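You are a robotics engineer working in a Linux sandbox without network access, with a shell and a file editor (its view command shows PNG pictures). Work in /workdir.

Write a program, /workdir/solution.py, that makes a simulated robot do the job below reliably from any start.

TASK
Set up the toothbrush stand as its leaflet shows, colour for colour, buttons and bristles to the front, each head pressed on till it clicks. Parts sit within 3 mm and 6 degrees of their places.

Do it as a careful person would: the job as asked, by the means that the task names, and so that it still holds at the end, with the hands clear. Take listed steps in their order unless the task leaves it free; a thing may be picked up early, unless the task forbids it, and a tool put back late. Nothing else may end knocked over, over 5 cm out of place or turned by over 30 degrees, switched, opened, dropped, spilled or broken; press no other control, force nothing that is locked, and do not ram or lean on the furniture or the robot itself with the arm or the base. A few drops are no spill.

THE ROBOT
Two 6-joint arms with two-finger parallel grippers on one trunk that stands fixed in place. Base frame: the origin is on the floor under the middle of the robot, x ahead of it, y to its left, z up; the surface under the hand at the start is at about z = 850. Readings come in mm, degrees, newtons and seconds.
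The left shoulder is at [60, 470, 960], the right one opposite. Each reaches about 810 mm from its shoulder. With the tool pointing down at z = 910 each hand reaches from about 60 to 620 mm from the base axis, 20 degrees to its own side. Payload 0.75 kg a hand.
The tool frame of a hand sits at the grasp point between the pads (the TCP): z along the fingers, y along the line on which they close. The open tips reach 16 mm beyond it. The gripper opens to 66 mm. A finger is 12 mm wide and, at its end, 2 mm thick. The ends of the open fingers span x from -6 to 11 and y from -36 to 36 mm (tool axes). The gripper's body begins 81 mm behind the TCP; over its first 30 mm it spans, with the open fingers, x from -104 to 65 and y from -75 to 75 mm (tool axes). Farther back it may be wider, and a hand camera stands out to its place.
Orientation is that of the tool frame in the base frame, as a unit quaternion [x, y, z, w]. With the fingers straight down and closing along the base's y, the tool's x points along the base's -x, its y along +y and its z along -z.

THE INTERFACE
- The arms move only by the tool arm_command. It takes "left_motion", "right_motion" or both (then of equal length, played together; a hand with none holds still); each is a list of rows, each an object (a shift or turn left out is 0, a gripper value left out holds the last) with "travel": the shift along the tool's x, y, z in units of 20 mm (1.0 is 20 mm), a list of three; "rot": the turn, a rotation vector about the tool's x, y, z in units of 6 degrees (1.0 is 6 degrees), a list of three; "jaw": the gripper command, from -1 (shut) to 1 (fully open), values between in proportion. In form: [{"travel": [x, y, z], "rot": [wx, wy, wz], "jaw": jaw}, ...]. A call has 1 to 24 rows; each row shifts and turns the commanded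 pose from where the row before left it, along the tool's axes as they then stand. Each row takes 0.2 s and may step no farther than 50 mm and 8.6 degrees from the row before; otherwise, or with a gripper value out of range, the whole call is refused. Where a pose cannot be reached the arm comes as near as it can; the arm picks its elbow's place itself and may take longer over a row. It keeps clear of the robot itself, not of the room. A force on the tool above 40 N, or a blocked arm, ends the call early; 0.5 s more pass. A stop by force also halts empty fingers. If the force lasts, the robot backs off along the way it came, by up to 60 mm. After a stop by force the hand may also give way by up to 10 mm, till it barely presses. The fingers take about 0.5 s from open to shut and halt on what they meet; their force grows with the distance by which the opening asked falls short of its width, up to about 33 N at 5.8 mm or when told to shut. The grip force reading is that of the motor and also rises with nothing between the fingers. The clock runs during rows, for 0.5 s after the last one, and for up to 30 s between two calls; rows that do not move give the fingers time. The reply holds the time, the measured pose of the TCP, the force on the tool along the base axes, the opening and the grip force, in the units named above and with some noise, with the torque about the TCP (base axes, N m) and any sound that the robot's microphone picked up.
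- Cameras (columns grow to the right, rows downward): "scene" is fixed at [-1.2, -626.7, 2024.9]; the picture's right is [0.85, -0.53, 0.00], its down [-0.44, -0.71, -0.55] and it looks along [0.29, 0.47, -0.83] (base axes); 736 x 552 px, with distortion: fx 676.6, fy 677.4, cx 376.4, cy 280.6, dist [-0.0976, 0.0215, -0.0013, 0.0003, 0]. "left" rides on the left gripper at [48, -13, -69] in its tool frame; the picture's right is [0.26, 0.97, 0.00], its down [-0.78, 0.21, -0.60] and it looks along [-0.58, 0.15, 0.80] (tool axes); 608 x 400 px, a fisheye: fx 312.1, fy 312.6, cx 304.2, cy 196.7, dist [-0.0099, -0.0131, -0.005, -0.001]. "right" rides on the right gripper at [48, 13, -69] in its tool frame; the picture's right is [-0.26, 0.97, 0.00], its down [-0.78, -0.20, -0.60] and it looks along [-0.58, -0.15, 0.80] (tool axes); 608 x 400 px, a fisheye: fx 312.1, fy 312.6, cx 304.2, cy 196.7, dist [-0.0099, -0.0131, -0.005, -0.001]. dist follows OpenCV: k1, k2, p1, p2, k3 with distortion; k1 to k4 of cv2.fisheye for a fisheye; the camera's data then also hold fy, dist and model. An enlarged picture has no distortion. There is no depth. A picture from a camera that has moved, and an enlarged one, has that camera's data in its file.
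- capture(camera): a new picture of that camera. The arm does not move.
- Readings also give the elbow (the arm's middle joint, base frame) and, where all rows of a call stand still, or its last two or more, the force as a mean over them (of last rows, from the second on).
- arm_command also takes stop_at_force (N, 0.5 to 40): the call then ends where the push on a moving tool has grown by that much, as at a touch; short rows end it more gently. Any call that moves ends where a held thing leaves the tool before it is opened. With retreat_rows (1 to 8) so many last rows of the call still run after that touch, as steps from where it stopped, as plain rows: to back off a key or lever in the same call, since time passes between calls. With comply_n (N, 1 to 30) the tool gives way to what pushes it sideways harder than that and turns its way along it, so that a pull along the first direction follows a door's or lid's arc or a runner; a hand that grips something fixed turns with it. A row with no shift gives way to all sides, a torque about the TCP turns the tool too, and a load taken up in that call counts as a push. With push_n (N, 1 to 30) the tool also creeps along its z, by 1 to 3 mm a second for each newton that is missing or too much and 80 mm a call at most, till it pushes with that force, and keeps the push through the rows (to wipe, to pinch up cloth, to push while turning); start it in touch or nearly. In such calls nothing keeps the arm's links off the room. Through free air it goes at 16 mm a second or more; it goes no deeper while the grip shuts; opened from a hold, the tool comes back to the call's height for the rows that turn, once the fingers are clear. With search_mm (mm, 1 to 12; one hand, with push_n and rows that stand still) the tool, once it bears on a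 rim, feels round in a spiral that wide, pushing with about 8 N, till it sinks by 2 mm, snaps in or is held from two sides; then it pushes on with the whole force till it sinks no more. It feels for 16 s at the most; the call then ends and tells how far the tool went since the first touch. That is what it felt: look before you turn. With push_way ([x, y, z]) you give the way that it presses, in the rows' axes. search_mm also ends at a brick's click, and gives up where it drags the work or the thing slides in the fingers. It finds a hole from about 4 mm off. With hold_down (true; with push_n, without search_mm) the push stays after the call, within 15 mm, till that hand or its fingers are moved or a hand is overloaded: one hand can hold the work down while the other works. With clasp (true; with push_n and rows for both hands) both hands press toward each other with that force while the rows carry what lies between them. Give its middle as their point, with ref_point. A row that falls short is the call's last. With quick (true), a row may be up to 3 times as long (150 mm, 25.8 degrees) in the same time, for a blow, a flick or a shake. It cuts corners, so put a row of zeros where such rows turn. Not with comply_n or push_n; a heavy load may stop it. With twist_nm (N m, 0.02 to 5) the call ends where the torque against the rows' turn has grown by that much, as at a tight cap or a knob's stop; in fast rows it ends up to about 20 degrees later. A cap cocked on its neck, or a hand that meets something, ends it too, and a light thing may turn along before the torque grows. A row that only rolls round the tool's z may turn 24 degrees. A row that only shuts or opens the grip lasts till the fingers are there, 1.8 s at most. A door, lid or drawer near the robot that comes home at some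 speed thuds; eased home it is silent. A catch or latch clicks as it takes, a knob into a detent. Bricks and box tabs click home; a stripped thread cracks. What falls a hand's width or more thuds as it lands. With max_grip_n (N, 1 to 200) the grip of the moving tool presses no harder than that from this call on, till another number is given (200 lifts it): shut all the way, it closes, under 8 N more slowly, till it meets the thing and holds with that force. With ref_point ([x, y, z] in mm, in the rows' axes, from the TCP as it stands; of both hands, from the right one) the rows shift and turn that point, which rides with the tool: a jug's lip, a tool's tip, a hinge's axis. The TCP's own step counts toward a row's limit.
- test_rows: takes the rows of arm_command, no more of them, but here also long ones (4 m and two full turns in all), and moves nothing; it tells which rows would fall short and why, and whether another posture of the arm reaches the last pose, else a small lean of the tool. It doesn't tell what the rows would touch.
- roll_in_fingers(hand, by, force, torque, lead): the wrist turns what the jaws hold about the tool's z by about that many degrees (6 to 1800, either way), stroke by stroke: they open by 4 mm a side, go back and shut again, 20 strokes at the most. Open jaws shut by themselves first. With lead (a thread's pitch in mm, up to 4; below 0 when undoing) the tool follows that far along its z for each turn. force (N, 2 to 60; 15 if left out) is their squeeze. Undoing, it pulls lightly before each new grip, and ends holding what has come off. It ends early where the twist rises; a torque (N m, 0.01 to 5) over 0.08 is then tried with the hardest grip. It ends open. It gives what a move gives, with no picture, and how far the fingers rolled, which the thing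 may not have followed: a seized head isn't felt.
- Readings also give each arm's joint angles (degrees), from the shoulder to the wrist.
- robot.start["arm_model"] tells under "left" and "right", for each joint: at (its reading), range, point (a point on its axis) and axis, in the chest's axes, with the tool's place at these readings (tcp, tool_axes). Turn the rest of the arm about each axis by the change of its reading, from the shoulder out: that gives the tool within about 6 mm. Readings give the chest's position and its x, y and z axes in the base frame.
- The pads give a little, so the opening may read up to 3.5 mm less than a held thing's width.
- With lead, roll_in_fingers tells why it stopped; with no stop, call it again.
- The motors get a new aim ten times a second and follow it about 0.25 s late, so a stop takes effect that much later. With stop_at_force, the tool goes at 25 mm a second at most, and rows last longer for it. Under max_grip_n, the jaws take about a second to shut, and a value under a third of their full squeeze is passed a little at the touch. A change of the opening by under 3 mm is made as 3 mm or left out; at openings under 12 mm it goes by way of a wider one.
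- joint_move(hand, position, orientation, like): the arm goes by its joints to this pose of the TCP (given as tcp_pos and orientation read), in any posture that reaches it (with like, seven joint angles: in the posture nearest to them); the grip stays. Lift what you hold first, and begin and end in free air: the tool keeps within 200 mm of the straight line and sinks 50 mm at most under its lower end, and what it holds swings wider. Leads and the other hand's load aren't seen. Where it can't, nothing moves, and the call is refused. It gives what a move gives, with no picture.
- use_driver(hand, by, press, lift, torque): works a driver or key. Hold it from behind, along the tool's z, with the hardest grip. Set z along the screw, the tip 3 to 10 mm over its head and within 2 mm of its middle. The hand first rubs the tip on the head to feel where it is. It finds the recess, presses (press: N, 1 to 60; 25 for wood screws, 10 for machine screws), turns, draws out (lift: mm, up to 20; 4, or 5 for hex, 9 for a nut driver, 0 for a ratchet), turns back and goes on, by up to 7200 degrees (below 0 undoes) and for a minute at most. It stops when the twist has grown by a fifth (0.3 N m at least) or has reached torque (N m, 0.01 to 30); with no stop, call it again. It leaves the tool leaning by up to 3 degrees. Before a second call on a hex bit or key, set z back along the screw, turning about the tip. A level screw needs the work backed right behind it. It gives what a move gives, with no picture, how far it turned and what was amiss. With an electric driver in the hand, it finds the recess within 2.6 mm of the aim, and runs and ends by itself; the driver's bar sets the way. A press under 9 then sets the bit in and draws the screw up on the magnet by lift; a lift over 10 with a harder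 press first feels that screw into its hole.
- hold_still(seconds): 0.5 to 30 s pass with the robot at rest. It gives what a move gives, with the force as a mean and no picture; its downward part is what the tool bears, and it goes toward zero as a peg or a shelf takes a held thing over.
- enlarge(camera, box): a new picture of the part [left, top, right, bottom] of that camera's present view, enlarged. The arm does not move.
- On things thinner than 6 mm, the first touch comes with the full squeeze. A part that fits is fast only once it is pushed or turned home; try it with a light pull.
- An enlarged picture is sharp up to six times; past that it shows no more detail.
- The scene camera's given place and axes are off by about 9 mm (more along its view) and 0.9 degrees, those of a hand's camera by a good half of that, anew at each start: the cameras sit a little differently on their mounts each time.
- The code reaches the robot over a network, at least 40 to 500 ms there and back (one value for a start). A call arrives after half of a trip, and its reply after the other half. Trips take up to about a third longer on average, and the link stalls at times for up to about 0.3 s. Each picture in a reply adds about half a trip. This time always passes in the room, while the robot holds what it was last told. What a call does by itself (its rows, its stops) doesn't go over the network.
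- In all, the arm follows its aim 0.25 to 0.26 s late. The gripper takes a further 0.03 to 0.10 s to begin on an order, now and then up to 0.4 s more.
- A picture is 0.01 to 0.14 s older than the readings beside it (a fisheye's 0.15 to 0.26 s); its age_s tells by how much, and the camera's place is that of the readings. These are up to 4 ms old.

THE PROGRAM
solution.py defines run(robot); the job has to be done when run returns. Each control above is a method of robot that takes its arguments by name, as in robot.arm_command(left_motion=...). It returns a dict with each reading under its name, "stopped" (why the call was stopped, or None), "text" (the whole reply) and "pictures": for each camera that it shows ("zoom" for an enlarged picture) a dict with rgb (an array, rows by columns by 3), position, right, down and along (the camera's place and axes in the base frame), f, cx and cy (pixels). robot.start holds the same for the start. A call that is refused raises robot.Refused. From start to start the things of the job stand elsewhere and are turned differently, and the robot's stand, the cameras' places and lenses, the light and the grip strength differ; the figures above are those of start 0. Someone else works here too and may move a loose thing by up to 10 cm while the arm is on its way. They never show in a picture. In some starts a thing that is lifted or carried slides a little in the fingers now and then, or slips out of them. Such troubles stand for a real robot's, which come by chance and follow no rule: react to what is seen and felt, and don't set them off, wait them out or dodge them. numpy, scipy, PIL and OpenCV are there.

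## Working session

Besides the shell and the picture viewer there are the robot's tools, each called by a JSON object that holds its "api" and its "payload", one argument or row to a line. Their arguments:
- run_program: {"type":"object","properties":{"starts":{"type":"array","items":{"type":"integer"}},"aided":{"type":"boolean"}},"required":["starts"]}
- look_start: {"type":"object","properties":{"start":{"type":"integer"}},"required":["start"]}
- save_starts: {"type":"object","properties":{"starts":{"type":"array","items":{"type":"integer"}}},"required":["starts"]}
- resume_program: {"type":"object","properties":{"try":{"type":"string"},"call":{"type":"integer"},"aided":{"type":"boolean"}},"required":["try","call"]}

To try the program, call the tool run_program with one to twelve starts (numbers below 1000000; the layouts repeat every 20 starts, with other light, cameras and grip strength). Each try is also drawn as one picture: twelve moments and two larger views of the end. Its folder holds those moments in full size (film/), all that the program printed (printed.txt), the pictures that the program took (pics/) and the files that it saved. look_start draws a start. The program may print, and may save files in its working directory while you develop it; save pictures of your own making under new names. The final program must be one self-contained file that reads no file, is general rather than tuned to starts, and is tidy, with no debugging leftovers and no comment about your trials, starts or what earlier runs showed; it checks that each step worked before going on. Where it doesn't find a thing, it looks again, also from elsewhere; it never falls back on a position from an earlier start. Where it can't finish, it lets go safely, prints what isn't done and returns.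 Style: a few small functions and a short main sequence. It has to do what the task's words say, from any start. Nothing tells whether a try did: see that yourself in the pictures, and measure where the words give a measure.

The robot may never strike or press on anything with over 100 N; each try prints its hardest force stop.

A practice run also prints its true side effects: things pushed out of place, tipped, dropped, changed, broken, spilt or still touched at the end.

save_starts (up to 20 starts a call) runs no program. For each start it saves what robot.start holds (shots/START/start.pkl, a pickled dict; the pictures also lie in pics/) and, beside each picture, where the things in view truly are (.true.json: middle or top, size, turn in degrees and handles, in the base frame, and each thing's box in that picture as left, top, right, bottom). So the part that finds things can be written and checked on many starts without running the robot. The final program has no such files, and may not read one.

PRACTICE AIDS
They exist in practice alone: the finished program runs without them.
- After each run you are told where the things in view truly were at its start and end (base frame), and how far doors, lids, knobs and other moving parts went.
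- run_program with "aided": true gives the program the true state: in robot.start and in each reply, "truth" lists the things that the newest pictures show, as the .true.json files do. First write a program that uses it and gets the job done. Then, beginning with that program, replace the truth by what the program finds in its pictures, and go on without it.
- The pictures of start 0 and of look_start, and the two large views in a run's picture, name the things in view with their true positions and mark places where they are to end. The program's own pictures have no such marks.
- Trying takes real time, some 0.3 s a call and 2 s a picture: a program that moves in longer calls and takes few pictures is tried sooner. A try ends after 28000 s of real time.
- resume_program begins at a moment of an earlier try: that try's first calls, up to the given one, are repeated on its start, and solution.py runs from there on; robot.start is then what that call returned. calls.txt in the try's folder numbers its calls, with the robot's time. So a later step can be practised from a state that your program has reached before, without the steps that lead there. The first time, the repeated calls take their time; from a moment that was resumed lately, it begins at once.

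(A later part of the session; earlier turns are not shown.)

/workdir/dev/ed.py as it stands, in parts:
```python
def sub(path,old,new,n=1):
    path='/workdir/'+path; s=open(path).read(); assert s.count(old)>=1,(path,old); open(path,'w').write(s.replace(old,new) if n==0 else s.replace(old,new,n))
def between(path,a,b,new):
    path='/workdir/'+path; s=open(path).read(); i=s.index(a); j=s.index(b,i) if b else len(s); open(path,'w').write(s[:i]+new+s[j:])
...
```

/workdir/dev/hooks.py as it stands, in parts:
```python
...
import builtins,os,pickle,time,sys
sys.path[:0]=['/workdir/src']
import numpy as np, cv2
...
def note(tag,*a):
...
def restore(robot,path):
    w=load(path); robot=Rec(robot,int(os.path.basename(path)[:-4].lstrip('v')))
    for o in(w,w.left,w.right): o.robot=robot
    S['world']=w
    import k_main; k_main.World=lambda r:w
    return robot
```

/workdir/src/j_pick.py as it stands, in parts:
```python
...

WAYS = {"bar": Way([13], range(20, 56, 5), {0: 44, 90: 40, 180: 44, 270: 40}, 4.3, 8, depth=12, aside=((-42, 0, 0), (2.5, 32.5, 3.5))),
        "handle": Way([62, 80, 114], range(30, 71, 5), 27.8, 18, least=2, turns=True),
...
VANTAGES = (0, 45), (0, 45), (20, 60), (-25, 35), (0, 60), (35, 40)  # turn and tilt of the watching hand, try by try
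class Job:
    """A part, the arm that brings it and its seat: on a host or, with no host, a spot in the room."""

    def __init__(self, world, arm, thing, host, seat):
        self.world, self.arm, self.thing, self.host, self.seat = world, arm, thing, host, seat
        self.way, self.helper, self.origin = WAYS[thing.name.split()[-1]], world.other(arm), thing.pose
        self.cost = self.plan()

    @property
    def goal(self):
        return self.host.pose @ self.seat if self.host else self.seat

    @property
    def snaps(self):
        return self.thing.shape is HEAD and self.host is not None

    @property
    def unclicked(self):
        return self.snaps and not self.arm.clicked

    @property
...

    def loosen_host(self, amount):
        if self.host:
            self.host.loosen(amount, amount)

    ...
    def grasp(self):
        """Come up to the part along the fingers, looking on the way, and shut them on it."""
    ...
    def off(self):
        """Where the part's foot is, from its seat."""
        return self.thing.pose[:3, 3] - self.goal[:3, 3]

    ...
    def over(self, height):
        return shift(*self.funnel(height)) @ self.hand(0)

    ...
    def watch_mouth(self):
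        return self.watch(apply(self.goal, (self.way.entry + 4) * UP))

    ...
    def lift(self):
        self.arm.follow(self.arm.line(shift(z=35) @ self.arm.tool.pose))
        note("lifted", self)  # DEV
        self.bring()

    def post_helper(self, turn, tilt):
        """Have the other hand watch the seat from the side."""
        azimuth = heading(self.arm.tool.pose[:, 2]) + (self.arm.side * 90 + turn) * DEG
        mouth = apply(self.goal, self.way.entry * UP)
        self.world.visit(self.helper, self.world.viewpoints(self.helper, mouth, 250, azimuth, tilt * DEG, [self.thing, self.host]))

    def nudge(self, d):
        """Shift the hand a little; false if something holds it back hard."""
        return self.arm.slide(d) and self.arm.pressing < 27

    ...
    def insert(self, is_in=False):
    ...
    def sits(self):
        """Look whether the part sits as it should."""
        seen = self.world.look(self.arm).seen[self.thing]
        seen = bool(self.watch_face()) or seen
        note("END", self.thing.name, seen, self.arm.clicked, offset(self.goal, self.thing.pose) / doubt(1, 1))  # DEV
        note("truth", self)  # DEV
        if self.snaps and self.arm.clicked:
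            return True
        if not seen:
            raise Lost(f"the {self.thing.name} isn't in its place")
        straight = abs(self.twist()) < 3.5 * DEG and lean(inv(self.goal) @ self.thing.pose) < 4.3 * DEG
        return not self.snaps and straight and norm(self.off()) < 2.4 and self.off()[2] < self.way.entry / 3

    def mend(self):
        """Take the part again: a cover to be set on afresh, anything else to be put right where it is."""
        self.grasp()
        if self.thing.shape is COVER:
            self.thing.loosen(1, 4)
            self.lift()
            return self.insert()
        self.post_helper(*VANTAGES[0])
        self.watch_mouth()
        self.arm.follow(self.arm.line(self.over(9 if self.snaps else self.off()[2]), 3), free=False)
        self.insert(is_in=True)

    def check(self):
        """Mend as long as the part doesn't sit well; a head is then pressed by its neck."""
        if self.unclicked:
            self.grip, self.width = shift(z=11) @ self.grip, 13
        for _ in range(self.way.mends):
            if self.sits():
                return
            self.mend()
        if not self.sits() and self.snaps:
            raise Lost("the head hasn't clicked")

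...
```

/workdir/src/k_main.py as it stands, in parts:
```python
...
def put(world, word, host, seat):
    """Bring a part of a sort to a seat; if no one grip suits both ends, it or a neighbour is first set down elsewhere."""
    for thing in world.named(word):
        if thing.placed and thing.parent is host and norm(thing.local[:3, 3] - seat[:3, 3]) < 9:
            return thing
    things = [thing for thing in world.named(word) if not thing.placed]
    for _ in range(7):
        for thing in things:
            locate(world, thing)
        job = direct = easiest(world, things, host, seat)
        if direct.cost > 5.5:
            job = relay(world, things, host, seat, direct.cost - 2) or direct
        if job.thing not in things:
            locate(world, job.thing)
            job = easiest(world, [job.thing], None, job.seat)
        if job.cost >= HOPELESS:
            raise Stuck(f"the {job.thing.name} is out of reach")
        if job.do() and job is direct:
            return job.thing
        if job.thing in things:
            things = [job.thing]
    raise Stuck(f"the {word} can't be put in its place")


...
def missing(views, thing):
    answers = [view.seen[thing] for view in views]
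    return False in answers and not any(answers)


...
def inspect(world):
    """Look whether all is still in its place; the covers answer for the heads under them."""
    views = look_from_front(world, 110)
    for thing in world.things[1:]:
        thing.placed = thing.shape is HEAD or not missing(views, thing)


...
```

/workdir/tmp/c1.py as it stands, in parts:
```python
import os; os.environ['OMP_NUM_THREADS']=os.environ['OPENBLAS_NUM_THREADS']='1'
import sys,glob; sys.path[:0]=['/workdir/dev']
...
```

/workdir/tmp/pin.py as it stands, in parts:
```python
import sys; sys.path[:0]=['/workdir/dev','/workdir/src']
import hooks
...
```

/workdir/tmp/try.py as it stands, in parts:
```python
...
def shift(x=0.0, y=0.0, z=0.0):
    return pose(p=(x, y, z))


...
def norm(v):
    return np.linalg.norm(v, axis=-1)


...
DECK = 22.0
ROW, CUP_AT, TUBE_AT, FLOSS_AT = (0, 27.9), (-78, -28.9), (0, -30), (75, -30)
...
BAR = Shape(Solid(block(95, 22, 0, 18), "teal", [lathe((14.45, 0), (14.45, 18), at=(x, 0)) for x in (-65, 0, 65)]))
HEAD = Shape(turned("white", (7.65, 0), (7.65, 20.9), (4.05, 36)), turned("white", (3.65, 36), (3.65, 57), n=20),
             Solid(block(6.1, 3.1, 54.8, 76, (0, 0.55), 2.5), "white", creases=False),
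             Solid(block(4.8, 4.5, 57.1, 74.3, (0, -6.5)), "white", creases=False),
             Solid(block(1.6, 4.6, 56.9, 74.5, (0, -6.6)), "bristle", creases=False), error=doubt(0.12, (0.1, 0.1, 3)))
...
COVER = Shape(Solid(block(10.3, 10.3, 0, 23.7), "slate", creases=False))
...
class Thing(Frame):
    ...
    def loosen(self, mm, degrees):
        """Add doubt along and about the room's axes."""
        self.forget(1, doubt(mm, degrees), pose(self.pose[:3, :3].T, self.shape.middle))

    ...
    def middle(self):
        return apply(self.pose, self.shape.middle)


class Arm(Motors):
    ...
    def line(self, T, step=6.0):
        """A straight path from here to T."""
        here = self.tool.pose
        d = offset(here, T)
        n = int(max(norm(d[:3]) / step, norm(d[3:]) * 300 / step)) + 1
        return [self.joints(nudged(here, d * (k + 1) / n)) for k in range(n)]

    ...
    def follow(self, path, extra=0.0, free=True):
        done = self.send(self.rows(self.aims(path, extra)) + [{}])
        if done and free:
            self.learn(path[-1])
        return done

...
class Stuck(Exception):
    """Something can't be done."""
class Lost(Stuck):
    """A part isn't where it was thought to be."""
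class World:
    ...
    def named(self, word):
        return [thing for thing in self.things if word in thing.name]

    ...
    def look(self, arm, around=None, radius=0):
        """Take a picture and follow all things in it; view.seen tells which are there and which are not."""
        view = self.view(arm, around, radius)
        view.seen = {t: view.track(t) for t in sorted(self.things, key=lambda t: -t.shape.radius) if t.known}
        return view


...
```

```bash
cd /workdir; python - <<'E'
import sys; sys.path[:0]=['/workdir/dev']
from ed import *
sub(J,'''8, depth=12, aside=((-42, 0, 0), (2.5, 32.5, 3.5))),''','''8, depth=12, mends=3,
                   aside=((-42, 0, 0), (2.5, 32.5, 3.5))),''')
sub(J,'''    def loosen_host(self, amount):''','''    @property
    def rides(self):
        return self.off()[2] > self.way.entry / 3

    def loosen_host(self, amount):''')
sub(J,'''norm(self.off()) < 2.4 and self.off()[2] < self.way.entry / 3''','''norm(self.off()) < 2.4 and not self.rides''')
between(J,'''    def mend(self):''','''    def check(self):''','''    def shove(self, way):
        """Slide the part off the rim of its seat, till it is just past the middle."""
        for _ in range(9):
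            note("shove", self.off(), self.arm.pressing)  # DEV
            if self.off() @ way > 0.5 or not self.nudge(1.3 * way):
                return

    def mend(self):
        """Take the part again: a cover to be set on afresh, anything else to be put right where it is."""
        rides, miss = self.rides, self.off() * (1, 1, 0)
        self.grasp()
        if self.thing.shape is COVER:
            self.thing.loosen(1, 4)
            self.lift()
            return self.insert()
        self.post_helper(*VANTAGES[0])
        self.watch_mouth()
        self.arm.follow(self.arm.line(self.over(9 if self.snaps else self.off()[2]), 3), free=False)
        if rides and self.thing.shape is BAR:
            self.shove(-miss / norm(miss))
        self.insert(is_in=True)

''')
sub(J,'''        if not self.sits() and self.snaps:
            raise Lost("the head hasn't clicked")''','''        if not self.sits() and (self.snaps or self.rides):
            raise Lost(f"the {self.thing.name} doesn't go home")''')
sub(K,'''    things = [thing for thing in world.named(word) if not thing.placed]
''','''    things = [thing for thing in world.named(word) if not thing.placed]
    if not things:
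        raise Stuck(f"the {word} has left its place")
''')
sub(K,'''        thing.placed = thing.shape is HEAD or not missing(views, thing)
''','''        if thing.shape is not HEAD and missing(views, thing):
            thing.placed = any(world.look(arm, thing.middle, thing.shape.radius + 15).seen[thing] for arm in (world.left, world.right))
''')
E
cat > solution.py <<'E'
import os; os.environ['OMP_NUM_THREADS']=os.environ['OPENBLAS_NUM_THREADS']='1'
import sys; sys.path[:0]=['/workdir/dev','/workdir/src']
import hooks,traceback,k_main
from k_main import *
def run(robot):
    try:
        r=hooks.restore(robot,'/workdir/runs/058_start224/st/274.pkl'); w=hooks.S['world']
        put(w,"bar",w.base,shift(*ROW,DECK))
    except Exception as e:
        note('FAIL',traceback.format_exc()); print('FAIL',repr(e))
E
awk -F'[][]' '$2>=940 && $2<=1000' runs/058_start213/log.txt | grep -v " view " | cut -c1-420; echo ......; awk -F'[][]' '$2>=1228 && $2<=1335' runs/058_start213/log.txt | grep -v " view \|  go " | cut -c1-420; echo ......;  awk -F'[][]' '$2>=1210 && $2<=1240' runs/058_start236/log.txt | grep -v " view \|  go " | cut -c1-420; echo ......;  awk -F'[][]' '$2>=1190 && $2<=1222' runs/058_start238/log.txt | grep -v " view \|  go " | cut -c1-420; echo; for f in runs/054*/log.txt; do awk '/MARK trued/{t=1} t&&/AGAIN/{n++} /MARK cup/{t=0} END{printf "%d ", n}' $f; done; tail -5 runs/058_start236/log.txt | cut -c1-420
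```

```text
[940]   go [ 384.   35. 1151.] miss [-0.4 -1.6 -1.9] dq [-0.02 -0.3   0.62 -0.25 -0.06  0.66] F [-5. -5. -3.] w 20.4 
[944]   go [ 258.   60. 1209.] miss [-1.7 -0.  -1.7] dq [-0.17 -0.34  0.78 -0.2  -0.3  -0.42] F [ 0. -3.  2.] w 36.4 
[945]   spy cover [384, 41, 1129] y-1 t6 d363
[947]   go [ 388.   36. 1142.] miss [-0.   0.3 -0.4] dq [ 0.05  0.16 -0.31 -0.32  0.23  0.47] F [0. 0. 2.] w 20.4 
[949] lower [-3.1 -0.  11.9 10. ] [-1.2 -0.2  7.9  9. ]
[950]   spy cover [390, 45, 1113] y-1 t7 d18
[951] rel [-1.2 -3.2 29.6 -0.2 -0.7  0.5]
[969] lower [-1.  -1.1  5.4  8. ] [-0.  -0.1  3.4  9. ] [0.7 0.7 1.1 9. ] [ 0.5  0.6  1.  11. ] [ 0.2  0.9 -0.  12. ] [ 0.3  0.5 -1.7 13. ] [-1.   0.3 -6.7 11. ]
[983] lower [-1.  -1.9 -8.7 12. ] [ 1.3 -0.5 -8.4 15. ] [  1.7  -1.  -12.4  15. ] [  2.1  -1.2 -14.5  16. ] [  2.1   0.1 -17.6  16. ] [  1.6   0.3 -20.1  17. ]
[983] down [ 0.9  1.4  1.6  1.3 -0.8 -0.1] [2.6 3.7 7.5]
[984]   spy white [395, 42, 955] y-91 t3 d4; blue [396, 39, 1013] y-119 t3 d7; cover [392, 46, 1094] y0 t53 d19; head [394, 37, 1055] y-90 t4 d9
[984] slid cover 0.39 0.82 1.25 [ 0.1  2.3 11.5 -4.9  0.7  0.8]
[985] rel [ 1.1  4.  13.2 -3.3 -0.4  0.9]
[985] AGAIN
[986]   go [ 387.   33. 1137.] miss [-0.2  1.2 -2.8] dq [ 0.01  0.41 -0.21  0.15  0.34  0.33] F [5. 5. 1.] w 20.4 
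[987]   go [ 259.   63. 1209.] miss [-2.4 -1.8 -2.3] dq [-0.4   0.29  0.08  0.19  0.15 -0.73] F [ 0. -3.  2.] w 36.4 
[988]   spy white [395, 47, 954] y-91 t0 d5; blue [395, 47, 1012] y-119 t0 d8; cover [387, 39, 1123] y-1 t51 d7; head [393, 46, 1055] y-90 t0 d10
[988] slid cover 0.63 0.8 1.3 [ -1.2 -12.3  -3.  -19.8  -0.2  -0.5]
[988] LOST the cover has turned in the fingers
[992]   go [ 257.  495. 1190.] miss [-0.4  2.5  0.4] dq [ 1.29 -0.06 -0.04 -0.58 -0.03  1.23] F [-1.  0. -2.] w 36.4 
[993] held [ 0.7 -1.   0.5 -2.  -0.6  1. ]
[999]   go [ 471. -216.  922.] miss [-1.2 -2.8 -2.4] dq [-0.28 -0.2   0.68 -0.2  -0.49 -0.14] F [1. 0. 1.] w 20.1 
[1000]   spy cover [479, -224, 914] y-96 t61 d13
[1000] slid cover 0.71 0.78 0.95 [ 0.1  1.   1.6 -7.2  0.1 -0.3]
......
[1230] lower [-3.2  0.5 13.5  7. ] [-2.8  0.6  9.4  7. ] [-2.3  0.6  7.5  9. ]
[1231]   spy cover [388, -20, 1114] y180 t8 d18
[1232] rel [-1.2 -1.9 29.3 -0.2 -0.4  1. ]
[1240] lower [-1.9  0.7  5.2  6. ] [-0.2  1.   2.4  6. ] [ 1.7 -0.2 -0.8  6. ] [ 1.5 -1.7 -0.9  8. ] [ 0.4 -1.7 -3.4  7. ]
[1253] lower [ 0.   0.8 -4.6 10. ] [ 0.8 -0.3 -6.9 11. ] [ 0.7 -0.4 -9.7 12. ] [  1.2  -2.7 -12.1  13. ] [  0.7  -3.3 -15.2  13. ] [ -0.3  -2.8 -20.1  11. ]
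[1253] down [ 2.6 -1.1  1.6  0.1 -1.3  1.2] [1.9 3.  7.1]
[1254]   spy black [390, -19, 955] y-91 t3 d4; yellow [387, -20, 1013] y8 t3 d7; cover [389, -20, 1094] y-180 t49 d19
[1254] slid cover 0.45 0.73 0.79 [  8.8  -0.7  10.6  -0.5 -17.8  -1.9]
[1255] rel [ 12.9   1.9  15.8  -0.9 -19.1  -1. ]
[1255] AGAIN
[1259]   spy black [394, -18, 954] y-91 t0 d4; yellow [394, -18, 1012] y8 t0 d7; cover [377, -29, 1123] y-177 t69 d16
[1259] slid cover 0.57 0.65 1.05 [-2.5  0.4  1.9  0.5 -7.2  1. ]
[1270] lower [-4.   1.3 12.4  7. ] [-1.8 -1.2  9.1  6. ] [-0.9  1.8  6.8  7. ]
[1271]   spy cover [382, -19, 1113] y-177 t68 d6
[1271] slid cover 0.68 0.88 1.04 [ 0.6  0.2  0.5  0.1 -5.2 -0.7]
[1272] rel [-2.  -0.5 28.4  0.4 -8.6  0. ]
[1287] lower [ 0.1 -0.6  3.5  6. ] [ 0.2 -0.5  0.8  6. ] [ 1.3 -1.7 -1.9  6. ] [ 0.3 -0.5 -2.3  9. ] [-0.1 -0.1 -2.6 10. ] [ 0.1 -0.2 -2.8 13. ] [ 0.1 -0.3 -4.  14. ]
[1293] lower [ 0.2 -0.3 -5.7 15. ] [ 0.4 -0.5 -6.8 18. ] [ 0.9 -0.6 -8.5 19. ] [  0.8  -0.8 -13.6  18. ] [  1.3  -0.5 -15.4  19. ] [  0.5   0.8 -30.    9. ]
[1293] down [-0.6  0.7 -8.3  0.5 -9.3  0.6] [0.3 2.  6. ]
[1294]   spy cover [385, -17, 1103] y179 t82 d11
[1294] slid cover 0.57 0.63 1.45 [ 4.1 -5.2 -1.2  0.1 -4.  -1.8]
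[1295] rel [-1.9  0.6 -1.2 -0.5 -9.4  0.8]
[1295] lower
[1296] open []
[1302] rel [ 2.8 -0.7  7.   1.3  3.8  2.2]
[1302] END cover True False [ 2.8 -0.7  7.   1.3  3.8  2.2]
[1302] TRUE cover at [  1.6  24.  243. ] yaw 1 tilt 49 | est [  0.7  28.2 240.4] yaw 3.2 age 47
[1311] grip 20.7 20.6
[1313]   spy cover [384, -19, 1135] y178 t83 d10
[1313] slid cover 0.61 0.69 0.82 [ 8.4  3.   1.8 -0.4 -8.4 -1. ]
[1313] held [-2.8 -0.3 10.7  0.8 11.3 -0.1]
[1317]   spy cover [380, -23, 1131] y179 t71 d7
[1321] lower [-3.1  0.1 11.3  8. ] [-1.3  0.8  8.8  9. ]
[1322]   spy cover [379, -19, 1116] y179 t72 d13
[1323] rel [ 0.1 -1.5 30.5 -0.6  0.3  0.3]
[1328] lower [-1.7 -0.3  6.6  8. ] [-1.4 -0.4  4.3  9. ] [-0.2 -0.2  0.6  7. ] [ 0.1 -0.3 -0.3  9. ] [-0.2  0.  -5.1  7. ]
[1331] lower [ 0.7 -0.6 -5.2 10. ] [ 1.  -0.9 -7.1 11. ] [ 1.9 -1.8 -7.4 14. ]
[1331] down [ 2.4  1.4 14.3 -0.4 -1.1  0.7] [0.5 4.4 9.2]
[1332] slid cover 0.69 0.78 1.08 [-1.3 -0.1  4.3  0.5  4.9 -1.7]
[1333] rel [ 0.7  0.4 14.6 -0.4 -0.3  0.6]
[1333] AGAIN
......
[1218]   spy cover [337, 31, 1131] y-93 t3 d64
[1224] lower [-2.3 -2.2 16.2  9. ] [-1.3 -0.7 13.2 10. ] [-1.1 -0.1  9.5 10. ] [-1.2  0.   4.2  9. ]
[1225]   spy cover [337, 36, 1109] y-93 t1 d23
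[1226] rel [-1.2 -0.8 25.1  1.  -0.3 -0.2]
[1237] lower [-0.6  0.7  2.7  9. ] [-0.3  1.2  0.2  8. ] [-0.2  0.1  0.4 12. ] [ 1.5 -0.1  0.1 14. ] [ 1.4  0.  -0.3 16. ] [ 0.1  0.2 -0.5 18. ]
[1237] down [-0.1  0.3 21.2  2.6 -0.6  0.2] [3.2 4.9 9.7]
[1238]   spy cover [338, 36, 1105] y-92 t1 d3
[1239] rel [-1.2 -0.  21.3  2.  -1.9  0.7]
[1239] AGAIN
......
[1219] lower [-3.5 -0.4  7.8  3. ] [-2.2 -0.5  8.4  5. ] [-1.9 -0.9  3.5  3. ] [-0.6  0.9  3.7  6. ] [ 0.1 -0.6  3.1  8. ] [ 0.6 -0.8  0.8  8. ] [ 2.5  0.1 -0.4  9. ] [ 1.5  0.7 -0.8 11. ] [ 1.   1.2 -1.2 13. ] [-0.1  1.8 -1.4 15. ]
[1219] down [-1.3 -1.3 20.3  1.8  1.8 -0.9] [ 3.1  3.7 10.7]
[1220]   spy cover [338, -18, 1104] y-86 t1 d10
[1221] rel [-0.6  1.1 20.7 -0.9  0.8 -0.7]
[1221] AGAIN

0 1 1 2 0 2 0 1 [1667]   go [ 229.  -49. 1058.] miss [ 1.7 -1.3  2. ] dq [-0.06  0.03 -0.38 -0.08  0.79 -0.33] F [-0. -3. -0.] w 32.1 
[1668] view 409 l bar .93/.23/s.1/z1 whitH .80/.97/s.5/z2 blacH .61/.43/s.5/z2 pinkH .95/.75/s.4/z1 tube .89/.78/s.6/z1 cup .99/.26/s.4/z1 head .77/.89/s.6/z0 head .55/.94/s.5/z1 flos 1.00/.75/s.3/z0 cove .75/.75/s.9/z1 cove .81/.72/s.9/z1 blueR .85/.34/s.7/z1 yellR .10/.13/s.7/z0
[1669] view 410 r bar .99/.29/s.1/z1 whitH .74/.84/s.4/z1 blacH .74/.64/s.6/z2 pinkH .94/.92/s.6/z1 tube .80/.90/s.3/z1 cup .95/.48/s.6/z1 head .66/.94/s.4/z0 head .81/.94/s.4/z0 cove .93/.86/s.8/z1 cove .93/.85/s.8/z1 yellR .20/.19/s.4/z0 greeR .90/.46/s.5/z0
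[1673]   go [ 261.  489. 1189.] miss [-2.9 -3.  -1.7] dq [-1.37 -0.76  0.84  0.61 -0.22 -1.05] F [-1. -0. -2.] w 55.5 
[1677]   go [ 254. -492. 1187.] miss [-2.8 -3.4  1.4] dq [-0.6  -0.09 -0.28 -0.51  0.67 -0.44] F [-2.  0. -2.] w 32.1 
```

{"api": "resume_program", "payload": {
  "try": "058_start224",
  "call": 274,
  "aided": true
}}

```text
start 224: the program ran to its end; ended at 425 s after 47 calls; force stops 0; side effects: none; picture: runs/059_start224/film.png
truly, at the start (base frame, mm): toothbrush stand base middle [444.0, -1.0, 869.0], turned 111.0 degrees; brush holder bar middle [360.0, 281.0, 864.0], turned -89.0 degrees; white toothbrush handle middle [434.0, 273.0, 937.0], turned -64.0 degrees; blue ring middle [512.0, 206.0, 865.0], turned -89.0 degrees; bristle cover middle [397.0, -409.0, 867.0], turned -27.0 degrees; black toothbrush handle middle [436.0, 205.0, 937.0], turned -119.0 degrees; yellow ring middle [509.0, 342.0, 865.0], turned -89.0 degrees; bristle cover middle [545.0, -213.0, 867.0], turned -149.0 degrees; pink toothbrush handle middle [433.0, 341.0, 937.0], turned -79.0 degrees; green ring middle [510.0, 274.0, 865.0], turned -89.0 degrees; bristle cover middle [457.0, -405.0, 867.0], turned -172.0 degrees; rinse cup middle [453.0, -223.0, 895.0], turned -54.0 degrees; mint toothpaste tube middle [568.0, -333.0, 917.0], turned -144.0 degrees; purple floss box middle [496.0, -360.0, 879.0], turned 26.0 degrees; sonic brush head middle [373.0, -231.0, 893.0], turned -107.0 degrees; sonic brush head middle [376.0, -292.0, 893.0], turned -72.0 degrees
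truly, at the end (base frame, mm): toothbrush stand base middle [359.0, -19.0, 869.0], turned -93.0 degrees; brush holder bar middle [387.0, -20.0, 881.0], turned -93.0 degrees; white toothbrush handle middle [434.0, 273.0, 937.0], turned -64.0 degrees; blue ring middle [512.0, 206.0, 865.0], turned -89.0 degrees; bristle cover middle [397.0, -409.0, 867.0], turned -27.0 degrees; black toothbrush handle middle [436.0, 205.0, 937.0], turned -119.0 degrees; yellow ring middle [509.0, 342.0, 865.0], turned -89.0 degrees; bristle cover middle [545.0, -213.0, 867.0], turned -149.0 degrees; pink toothbrush handle middle [433.0, 341.0, 937.0], turned -79.0 degrees; green ring middle [510.0, 274.0, 865.0], turned -89.0 degrees; bristle cover middle [457.0, -405.0, 867.0], turned -172.0 degrees; rinse cup middle [453.0, -223.0, 895.0], turned -54.0 degrees; mint toothpaste tube middle [568.0, -333.0, 917.0], turned -144.0 degrees; purple floss box middle [496.0, -360.0, 879.0], turned 26.0 degrees; sonic brush head middle [373.0, -231.0, 893.0], turned -107.0 degrees; sonic brush head middle [376.0, -292.0, 893.0], turned -72.0 degrees
```

```bash
cd /workdir; cp tmp/solution_055.py solution.py; grep -v " view \|  go " runs/059_start224/log.txt | cut -c1-330
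```

```text
[277]   spy cover [545, -213, 867] y-149 t0 d246; cover [457, -405, 867] y-172 t0 d60; head [376, -292, 893] y-72 t0 d61
[277] plan bar left 1.5 (((0, 0, 13, 25, 12, 90), (1, 0, 13, 25, 12, 90)), 0)
[286] grip 34.8 40
[288]   spy bar [358, 281, 898] y-90 t0 d34
[288] held [-0.1 -0.2  0.3  0.6  0.2 -0.1]
[297]   spy bar [390, -21, 917] y-93 t0 d304
[302] lower [ 1.2  2.2 17.4 11. ] [-0.3  0.8 12.3 10. ] [-0.   0.5  8.6 10. ]
[303]   spy bar [387, -21, 894] y-92 t0 d23
[304] rel [ 0.3 -0.1 13.1 -0.3 -0.1  0.5]
[311] lower [-0.1 -0.6  7.1 10. ] [ 0.3 -0.6  5.2 10. ] [-0.2 -0.7  1.2  8. ] [ 0.4 -0.8  0.8 10. ] [ 0.6 -0.9  0.8 13. ] [ 0.8 -0.9  0.3 15. ] [ 0.9 -0.7 -3.6 14. ]
[311] lower
[311] down [ 1.1 -0.1  0.7 -0.1 -0.3  0.1] [ 0.4 -0.8  3.5]
[312]   spy bar [386, -21, 882] y-93 t2 d12
[313] rel [ 1.  -0.6  0.4 -1.9  0.   0.1]
[314] lower [ 0.6 -0.9 -4.  15. ]
[315] open []
[321] rel [-0.3 -0.2 -0.5 -0.   0.1  0.2]
[321] END bar True False [-0.3 -0.2 -0.5 -0.   0.1  0.2]
[321] TRUE bar at [-0.5 28.  31. ] yaw 0 tilt 0 | est [-0.3 27.7 30.5] yaw 0.2 age 0
[321] MARK bar cpu 5
```

```bash
cd /workdir; ls runs/058_start224/st | grep -E "^v?3[23]" | tr '\n' ' '; cat > solution.py <<'E'
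import os; os.environ['OMP_NUM_THREADS']=os.environ['OPENBLAS_NUM_THREADS']='1'
import sys; sys.path[:0]=['/workdir/dev','/workdir/src']
import hooks,traceback,k_main
from k_main import *
def run(robot):
    try:
        r=hooks.restore(robot,'/workdir/runs/058_start224/st/v330.pkl'); w=hooks.S['world']
        job=Job(w,w.left,w.named("bar")[0],w.base,shift(*ROW,DECK)); note('plan',job.chosen)
        job.check()
    except Exception as e:
        note('FAIL',traceback.format_exc()); print('FAIL',repr(e))
E
awk -F'[][]' '$2>=900 && $2<=952' runs/058_start213/log.txt | grep -v "  go " | cut -c1-260; awk -F'[][]' '$2>=1192 && $2<=1233' runs/058_start213/log.txt | grep -v "  go " | cut -c1-260
```

```text
v320.pkl v321.pkl v328.pkl v329.pkl v330.pkl v337.pkl v339.pkl [902] view 233 r tube .98/.73/s.5/z1 cup .94/.87/s.5/z0 flos .98/.71/s.8/z0 cove .99/.73/s1.0/z0 cove .92/.75/s1.0/z1 cove .99/.86/s1.0/z0
[903] mouth [1.04, 0.62, 0.62] [0.52, 0.07, -0.03]
[903] MOUTH [-0.  0.  1.] [ 472.1 -293.5  866.3]
[906] view 234 r cove .77/.80/s1.0/z1 tube .92/.75/s.8/z1 cup .95/.81/s.2/z1 flos 1.00/.58/s1.0/z1 cove .93/.74/s.7/z1 cove .97/.81/s1.0/z0 cove 1.00/.84/s1.0/z0
[911] view 235 r tube .97/.71/s.6/z1 cup 1.00/.87/s.3/z0 flos 1.00/.76/s.8/z1 cove .96/.68/s.8/z1 cove 1.00/.77/s1.0/z1 cove .97/.82/s1.0/z0
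[912] mouth [0.96, 0.5, 0.86] [0.54, -0.0, 0.01]
[915] view 236 r tube .99/.66/s.4/z0 cup .99/.92/s.5/z1 flos 1.00/.49/s.6/z1 cove .98/.80/s.6/z1 cove .99/.72/s1.0/z1
[916] mouth [1.88, 1.11, 1.48] [0.62, 0.1, 0.04]
[916] MOUTH [-0.  0.  1.] [ 453.3 -397.9  865.9]
[919] view 237 r cove .93/.82/s1.0/z1 tube .96/.71/s.7/z1 cup .91/.89/s.9/z1 flos .98/.64/s1.0/z0 cove .97/.74/s1.0/z1 cove 1.00/.75/s1.0/z0 cove .95/.76/s1.0/z0
[922] view 238 r tube .94/.66/s.7/z1 cup .93/.91/s.9/z1 flos .96/.68/s1.0/z1 cove .99/.72/s1.0/z0 cove .99/.76/s.9/z1 cove .96/.78/s1.0/z1
[923] mouth [1.1, 0.39, 0.59] [0.52, -0.0, -0.01]
[923] MOUTH [-0. -0.  1.] [ 472.7 -230.3  866.8]
[923] plan cover right 1.5 (((0, 0, 17, 50, 9, 90), (1, 0, 17, 50, 9, 180)), 90)
[927] view 239 r cove .95/.79/s1.0/z1 tube .90/.75/s.5/z1 cup .95/.90/s.8/z1 flos .98/.82/s1.0/z1 cove .96/.69/s1.0/z2 cove 1.00/.72/s1.0/z2
[929] view 240 r tube .92/.80/s.4/z1 cup .98/.88/s.7/z1 flos .98/.81/s.6/z0 cove .95/.82/s.9/z1 cove 1.00/.50/s.2/z1 cove .99/.70/s1.0/z1
[932] grip 20.4 20.6
[934]   spy cover [477, -227, 902] y-96 t0 d35
[934] view 241 r tube .88/.77/s.5/z1 cup .97/.68/s.5/z1 flos .98/.76/s.4/z0 cove 1.00/.85/s1.0/z0 cove 1.00/.49/s.3/z0 cove .94/.61/s.9/z3
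[934] held [ 0.2 -2.1 -1.6 -6.9  0.1 -0.7]
[945]   spy cover [384, 41, 1129] y-1 t6 d363
[945] view 242 r head .97/.66/s.4/z1 cove .98/.93/s.9/z4
[946] view 243 l head .90/.86/s.9/z1 head .79/.81/s.8/z2 head .79/.86/s1.0/z0 cove .53/.50/s.6/z1 blueR .69/.36/s.4/z0
[949] lower [-3.1 -0.  11.9 10. ] [-1.2 -0.2  7.9  9. ]
[950]   spy cover [390, 45, 1113] y-1 t7 d18
[950] view 244 r head .84/.81/s.7/z2 cove .76/.94/s.9/z2
[951] view 245 l head .70/.61/s.7/z2 cove .35/.67/s.6/z3
[951] rel [-1.2 -3.2 29.6 -0.2 -0.7  0.5]
[1196] view 297 r tube .99/.65/s.5/z1 cup .96/.89/s.5/z1 flos .99/.71/s.8/z1 cove .05/.03/s1.0/z0 cove .99/.85/s1.0/z2
[1196] view 298 r ?cove 1.00/.80/s.6/z1 ?cove .00/.15/s.3/z1 ?cove .32/.68/s1.0/z3
[1196] MOVED cover True [ 415.6 -248.1  853.6] [ 0. -0.  1.]
[1201] view 299 r base .88/.82/s.7/z1 bar .99/.69/s.4/z1 pinkH 1.00/.60/s.1/z0 tube .98/.70/s.8/z1 cup .91/.59/s.5/z0 flos 1.00/.86/s1.0/z1 cove .82/.65/s1.0/z1 cove .86/.86/s1.0/z1
[1206] view 300 r pinkH .93/.83/s.3/z0 tube .96/.59/s.4/z1 cup .95/.87/s1.0/z1 flos 1.00/.79/s1.0/z1 cove .97/.69/s1.0/z1 cove .95/.66/s.8/z0
[1207] mouth [1.07, 0.56, 0.41] [0.54, 0.1, 0.01]
[1207] MOUTH [-0. -0.  1.] [ 414.5 -248.3  867.1]
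[1207] plan cover right 3.0 (((0, 0, 17, 50, 9, 0), (1, 0, 17, 50, 9, 90)), 90)
[1211] view 301 r cove .89/.74/s1.0/z1 tube .89/.78/s1.0/z1 cup 1.00/.86/s.3/z0 flos .97/.60/s.7/z1 cove .99/.73/s1.0/z2 cove .98/.67/s1.0/z0
[1213] view 302 r tube .84/.78/s1.0/z1 cup .96/.84/s.2/z0 flos .99/.67/s.5/z1 cove .98/.82/s1.0/z1 cove .98/.61/s1.0/z1
[1216] grip 20.4 20.6
[1218]   spy cover [419, -246, 902] y126 t0 d35
[1218] view 303 r tube .69/.77/s.5/z0 cup .98/.78/s.4/z1 flos 1.00/.77/s.6/z1 cove .79/.70/s.9/z2 cove 1.00/.61/s1.0/z0
[1218] held [-0.9 -0.1 -0.7  0.2  5.  -0.3]
[1225]   spy cover [389, -26, 1131] y-180 t5 d68
[1225] view 304 r tube .99/.72/s.8/z0 cup .90/.78/s.8/z0 head .81/.54/s.4/z1 head .80/.68/s.7/z2 cove .94/.89/s.9/z3 cove .98/.91/s.4/z1
[1226] view 305 l head .77/.79/s.6/z1 head .93/.95/s.6/z1 cove .45/.91/s.6/z1 cove .98/.79/s.7/z1 greeR .78/.46/s.4/z0
[1230] lower [-3.2  0.5 13.5  7. ] [-2.8  0.6  9.4  7. ] [-2.3  0.6  7.5  9. ]
[1231]   spy cover [388, -20, 1114] y180 t8 d18
[1231] view 306 r head .74/.67/s.7/z1 cove .90/.83/s.8/z1
[1232] view 307 l pinkH .68/.50/s.1/z2 head .71/.81/s.7/z2 head .94/.86/s.3/z3 cove .39/.90/s.6/z2 cove .89/.76/s.2/z1 greeR .87/.63/s.4/z2
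[1232] rel [-1.2 -1.9 29.3 -0.2 -0.4  1. ]
```

{"api": "resume_program", "payload": {
  "try": "058_start224",
  "call": 330,
  "aided": true
}}

```text
start 224: the program ran to its end; ended at 481 s after 39 calls; force stops 0; side effects: none; picture: runs/060_start224/film.png
truly, at the start (base frame, mm): toothbrush stand base middle [444.0, -1.0, 869.0], turned 111.0 degrees; brush holder bar middle [360.0, 281.0, 864.0], turned -89.0 degrees; white toothbrush handle middle [434.0, 273.0, 937.0], turned -64.0 degrees; blue ring middle [512.0, 206.0, 865.0], turned -89.0 degrees; bristle cover middle [397.0, -409.0, 867.0], turned -27.0 degrees; black toothbrush handle middle [436.0, 205.0, 937.0], turned -119.0 degrees; yellow ring middle [509.0, 342.0, 865.0], turned -89.0 degrees; bristle cover middle [545.0, -213.0, 867.0], turned -149.0 degrees; pink toothbrush handle middle [433.0, 341.0, 937.0], turned -79.0 degrees; green ring middle [510.0, 274.0, 865.0], turned -89.0 degrees; bristle cover middle [457.0, -405.0, 867.0], turned -172.0 degrees; rinse cup middle [453.0, -223.0, 895.0], turned -54.0 degrees; mint toothpaste tube middle [568.0, -333.0, 917.0], turned -144.0 degrees; purple floss box middle [496.0, -360.0, 879.0], turned 26.0 degrees; sonic brush head middle [373.0, -231.0, 893.0], turned -107.0 degrees; sonic brush head middle [376.0, -292.0, 893.0], turned -72.0 degrees
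truly, at the end (base frame, mm): toothbrush stand base middle [358.0, -18.0, 869.0], turned -92.0 degrees; brush holder bar middle [387.0, -19.0, 881.0], turned -92.0 degrees; white toothbrush handle middle [434.0, 273.0, 937.0], turned -64.0 degrees; blue ring middle [512.0, 206.0, 865.0], turned -89.0 degrees; bristle cover middle [397.0, -409.0, 867.0], turned -27.0 degrees; black toothbrush handle middle [436.0, 205.0, 937.0], turned -119.0 degrees; yellow ring middle [509.0, 342.0, 865.0], turned -89.0 degrees; bristle cover middle [545.0, -213.0, 867.0], turned -149.0 degrees; pink toothbrush handle middle [433.0, 341.0, 937.0], turned -79.0 degrees; green ring middle [510.0, 274.0, 865.0], turned -89.0 degrees; bristle cover middle [457.0, -405.0, 867.0], turned -172.0 degrees; rinse cup middle [453.0, -223.0, 895.0], turned -54.0 degrees; mint toothpaste tube middle [568.0, -333.0, 917.0], turned -144.0 degrees; purple floss box middle [496.0, -360.0, 879.0], turned 26.0 degrees; sonic brush head middle [373.0, -231.0, 893.0], turned -107.0 degrees; sonic brush head middle [376.0, -292.0, 893.0], turned -72.0 degrees
```

```bash
cd /workdir; cp tmp/solution_055.py solution.py; grep -v " view \|  go " runs/060_start224/log.txt | cut -c1-330
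```

```text
[330] plan (np.float64(1.1122306629519985), ((0, 0, 13, 35, 12, 0), (1, 0, 13, 35, 12, 0)), 0)
[331]   spy cover [545, -213, 867] y-149 t0 d246; cover [457, -405, 867] y-172 t0 d60; head [376, -292, 893] y-72 t0 d61
[333] rel [ 1.2  0.4  2.  -0.1 -1.5  0.1]
[333] END bar True False [ 1.2  0.4  2.  -0.1 -1.5  0.1]
[333] TRUE bar at [ 1.5 28.1 33. ] yaw 0 tilt 2 | est [ 1.  28.3 33. ] yaw 0.1 age 0
[347] grip 43.2 44
[353] rel [ 3.1  0.8  2.1  0.3 -1.6 -0.2]
[354] shove [-0.2 -3.1  1. ] 6.283547688820112
[355] shove [-0.2 -3.   0.9] 6.431911593090968
[356] shove [-0.3 -1.6  0.8] 6.581333422324063
[357] shove [ 0.  -0.5  1. ] 6.42620318369259
[358] shove [-1.1  0.2  1.2] 6.436470675757268
[359] shove [-1.6  0.5  1.2] 6.7919410910277955
[362] lower [-2.  -1.  -3.1  6. ] [-2.1 -0.9 -3.   5. ]
[363] open []
[367]   spy bar [387, -19, 881] y-92 t0 d5
[369] rel [-0.7  0.5 -0.5 -0.   0.   0. ]
[369] END bar True False [-0.7  0.5 -0.5 -0.   0.   0. ]
[369] TRUE bar at [-0. 29. 31.] yaw 0 tilt 0 | est [-0.7 28.4 30.5] yaw 0.0 age 0
```

```bash
cd /workdir; cmp solution.py tmp/solution_055.py && echo "055 in place"; python - <<'E'
import cv2,numpy as np
t=[]
for n in (241,242,244,245,303,304,306,307):
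    im=cv2.imread(f'runs/058_start213/ov/{n:03d}.jpg'); h,w=im.shape[:2]
    if w>h*1.2: im=im[:int(h*.75),int(w*.25):int(w*.75)]
    im=cv2.resize(im,(470,470)); cv2.putText(im,str(n),(4,18),0,0.7,(0,0,255),2); t.append(im)
cv2.imwrite('tmp/c213.png',np.vstack([np.hstack(t[:4]),np.hstack(t[4:])]))
E
```

```text
055 in place
```

View /workdir/tmp/c213.png

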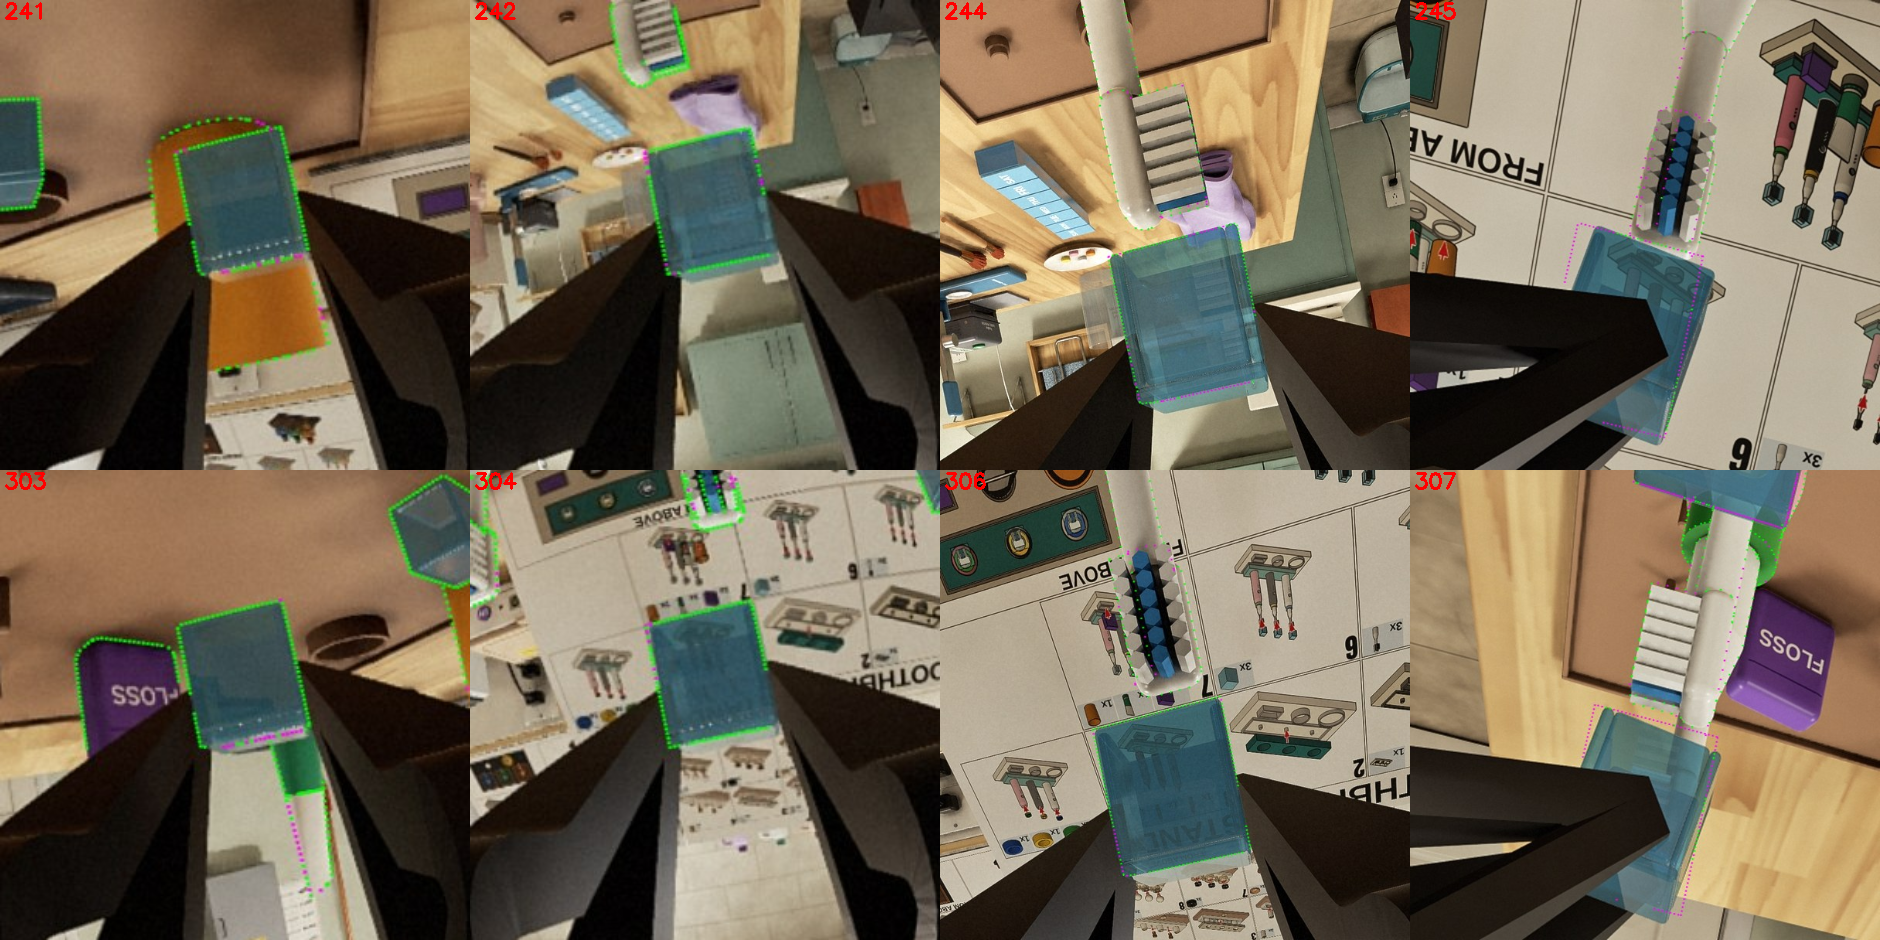

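```bash
cd /workdir && ls src && wc -l src/* && ls runs 2>/dev/null | tail -5; ls
```

```text
__pycache__
_head.txt
a_geo.py
b_solid.py
c_parts.py
d_see.py
e_arm.py
f_world.py
g_plan.py
h_survey.py
i_base.py
j_pick.py
k_main.py
      0 src/__pycache__
      5 src/_head.txt
    102 src/a_geo.py
    123 src/b_solid.py
    109 src/c_parts.py
    271 src/d_see.py
    108 src/e_arm.py
    370 src/f_world.py
    153 src/g_plan.py
    119 src/h_survey.py
    110 src/i_base.py
    456 src/j_pick.py
    208 src/k_main.py
   2134 total
dev
mont.py
pics
runs
shots
solution.py
src
start0
tmpwc: src/__pycache__: Is a directory
```

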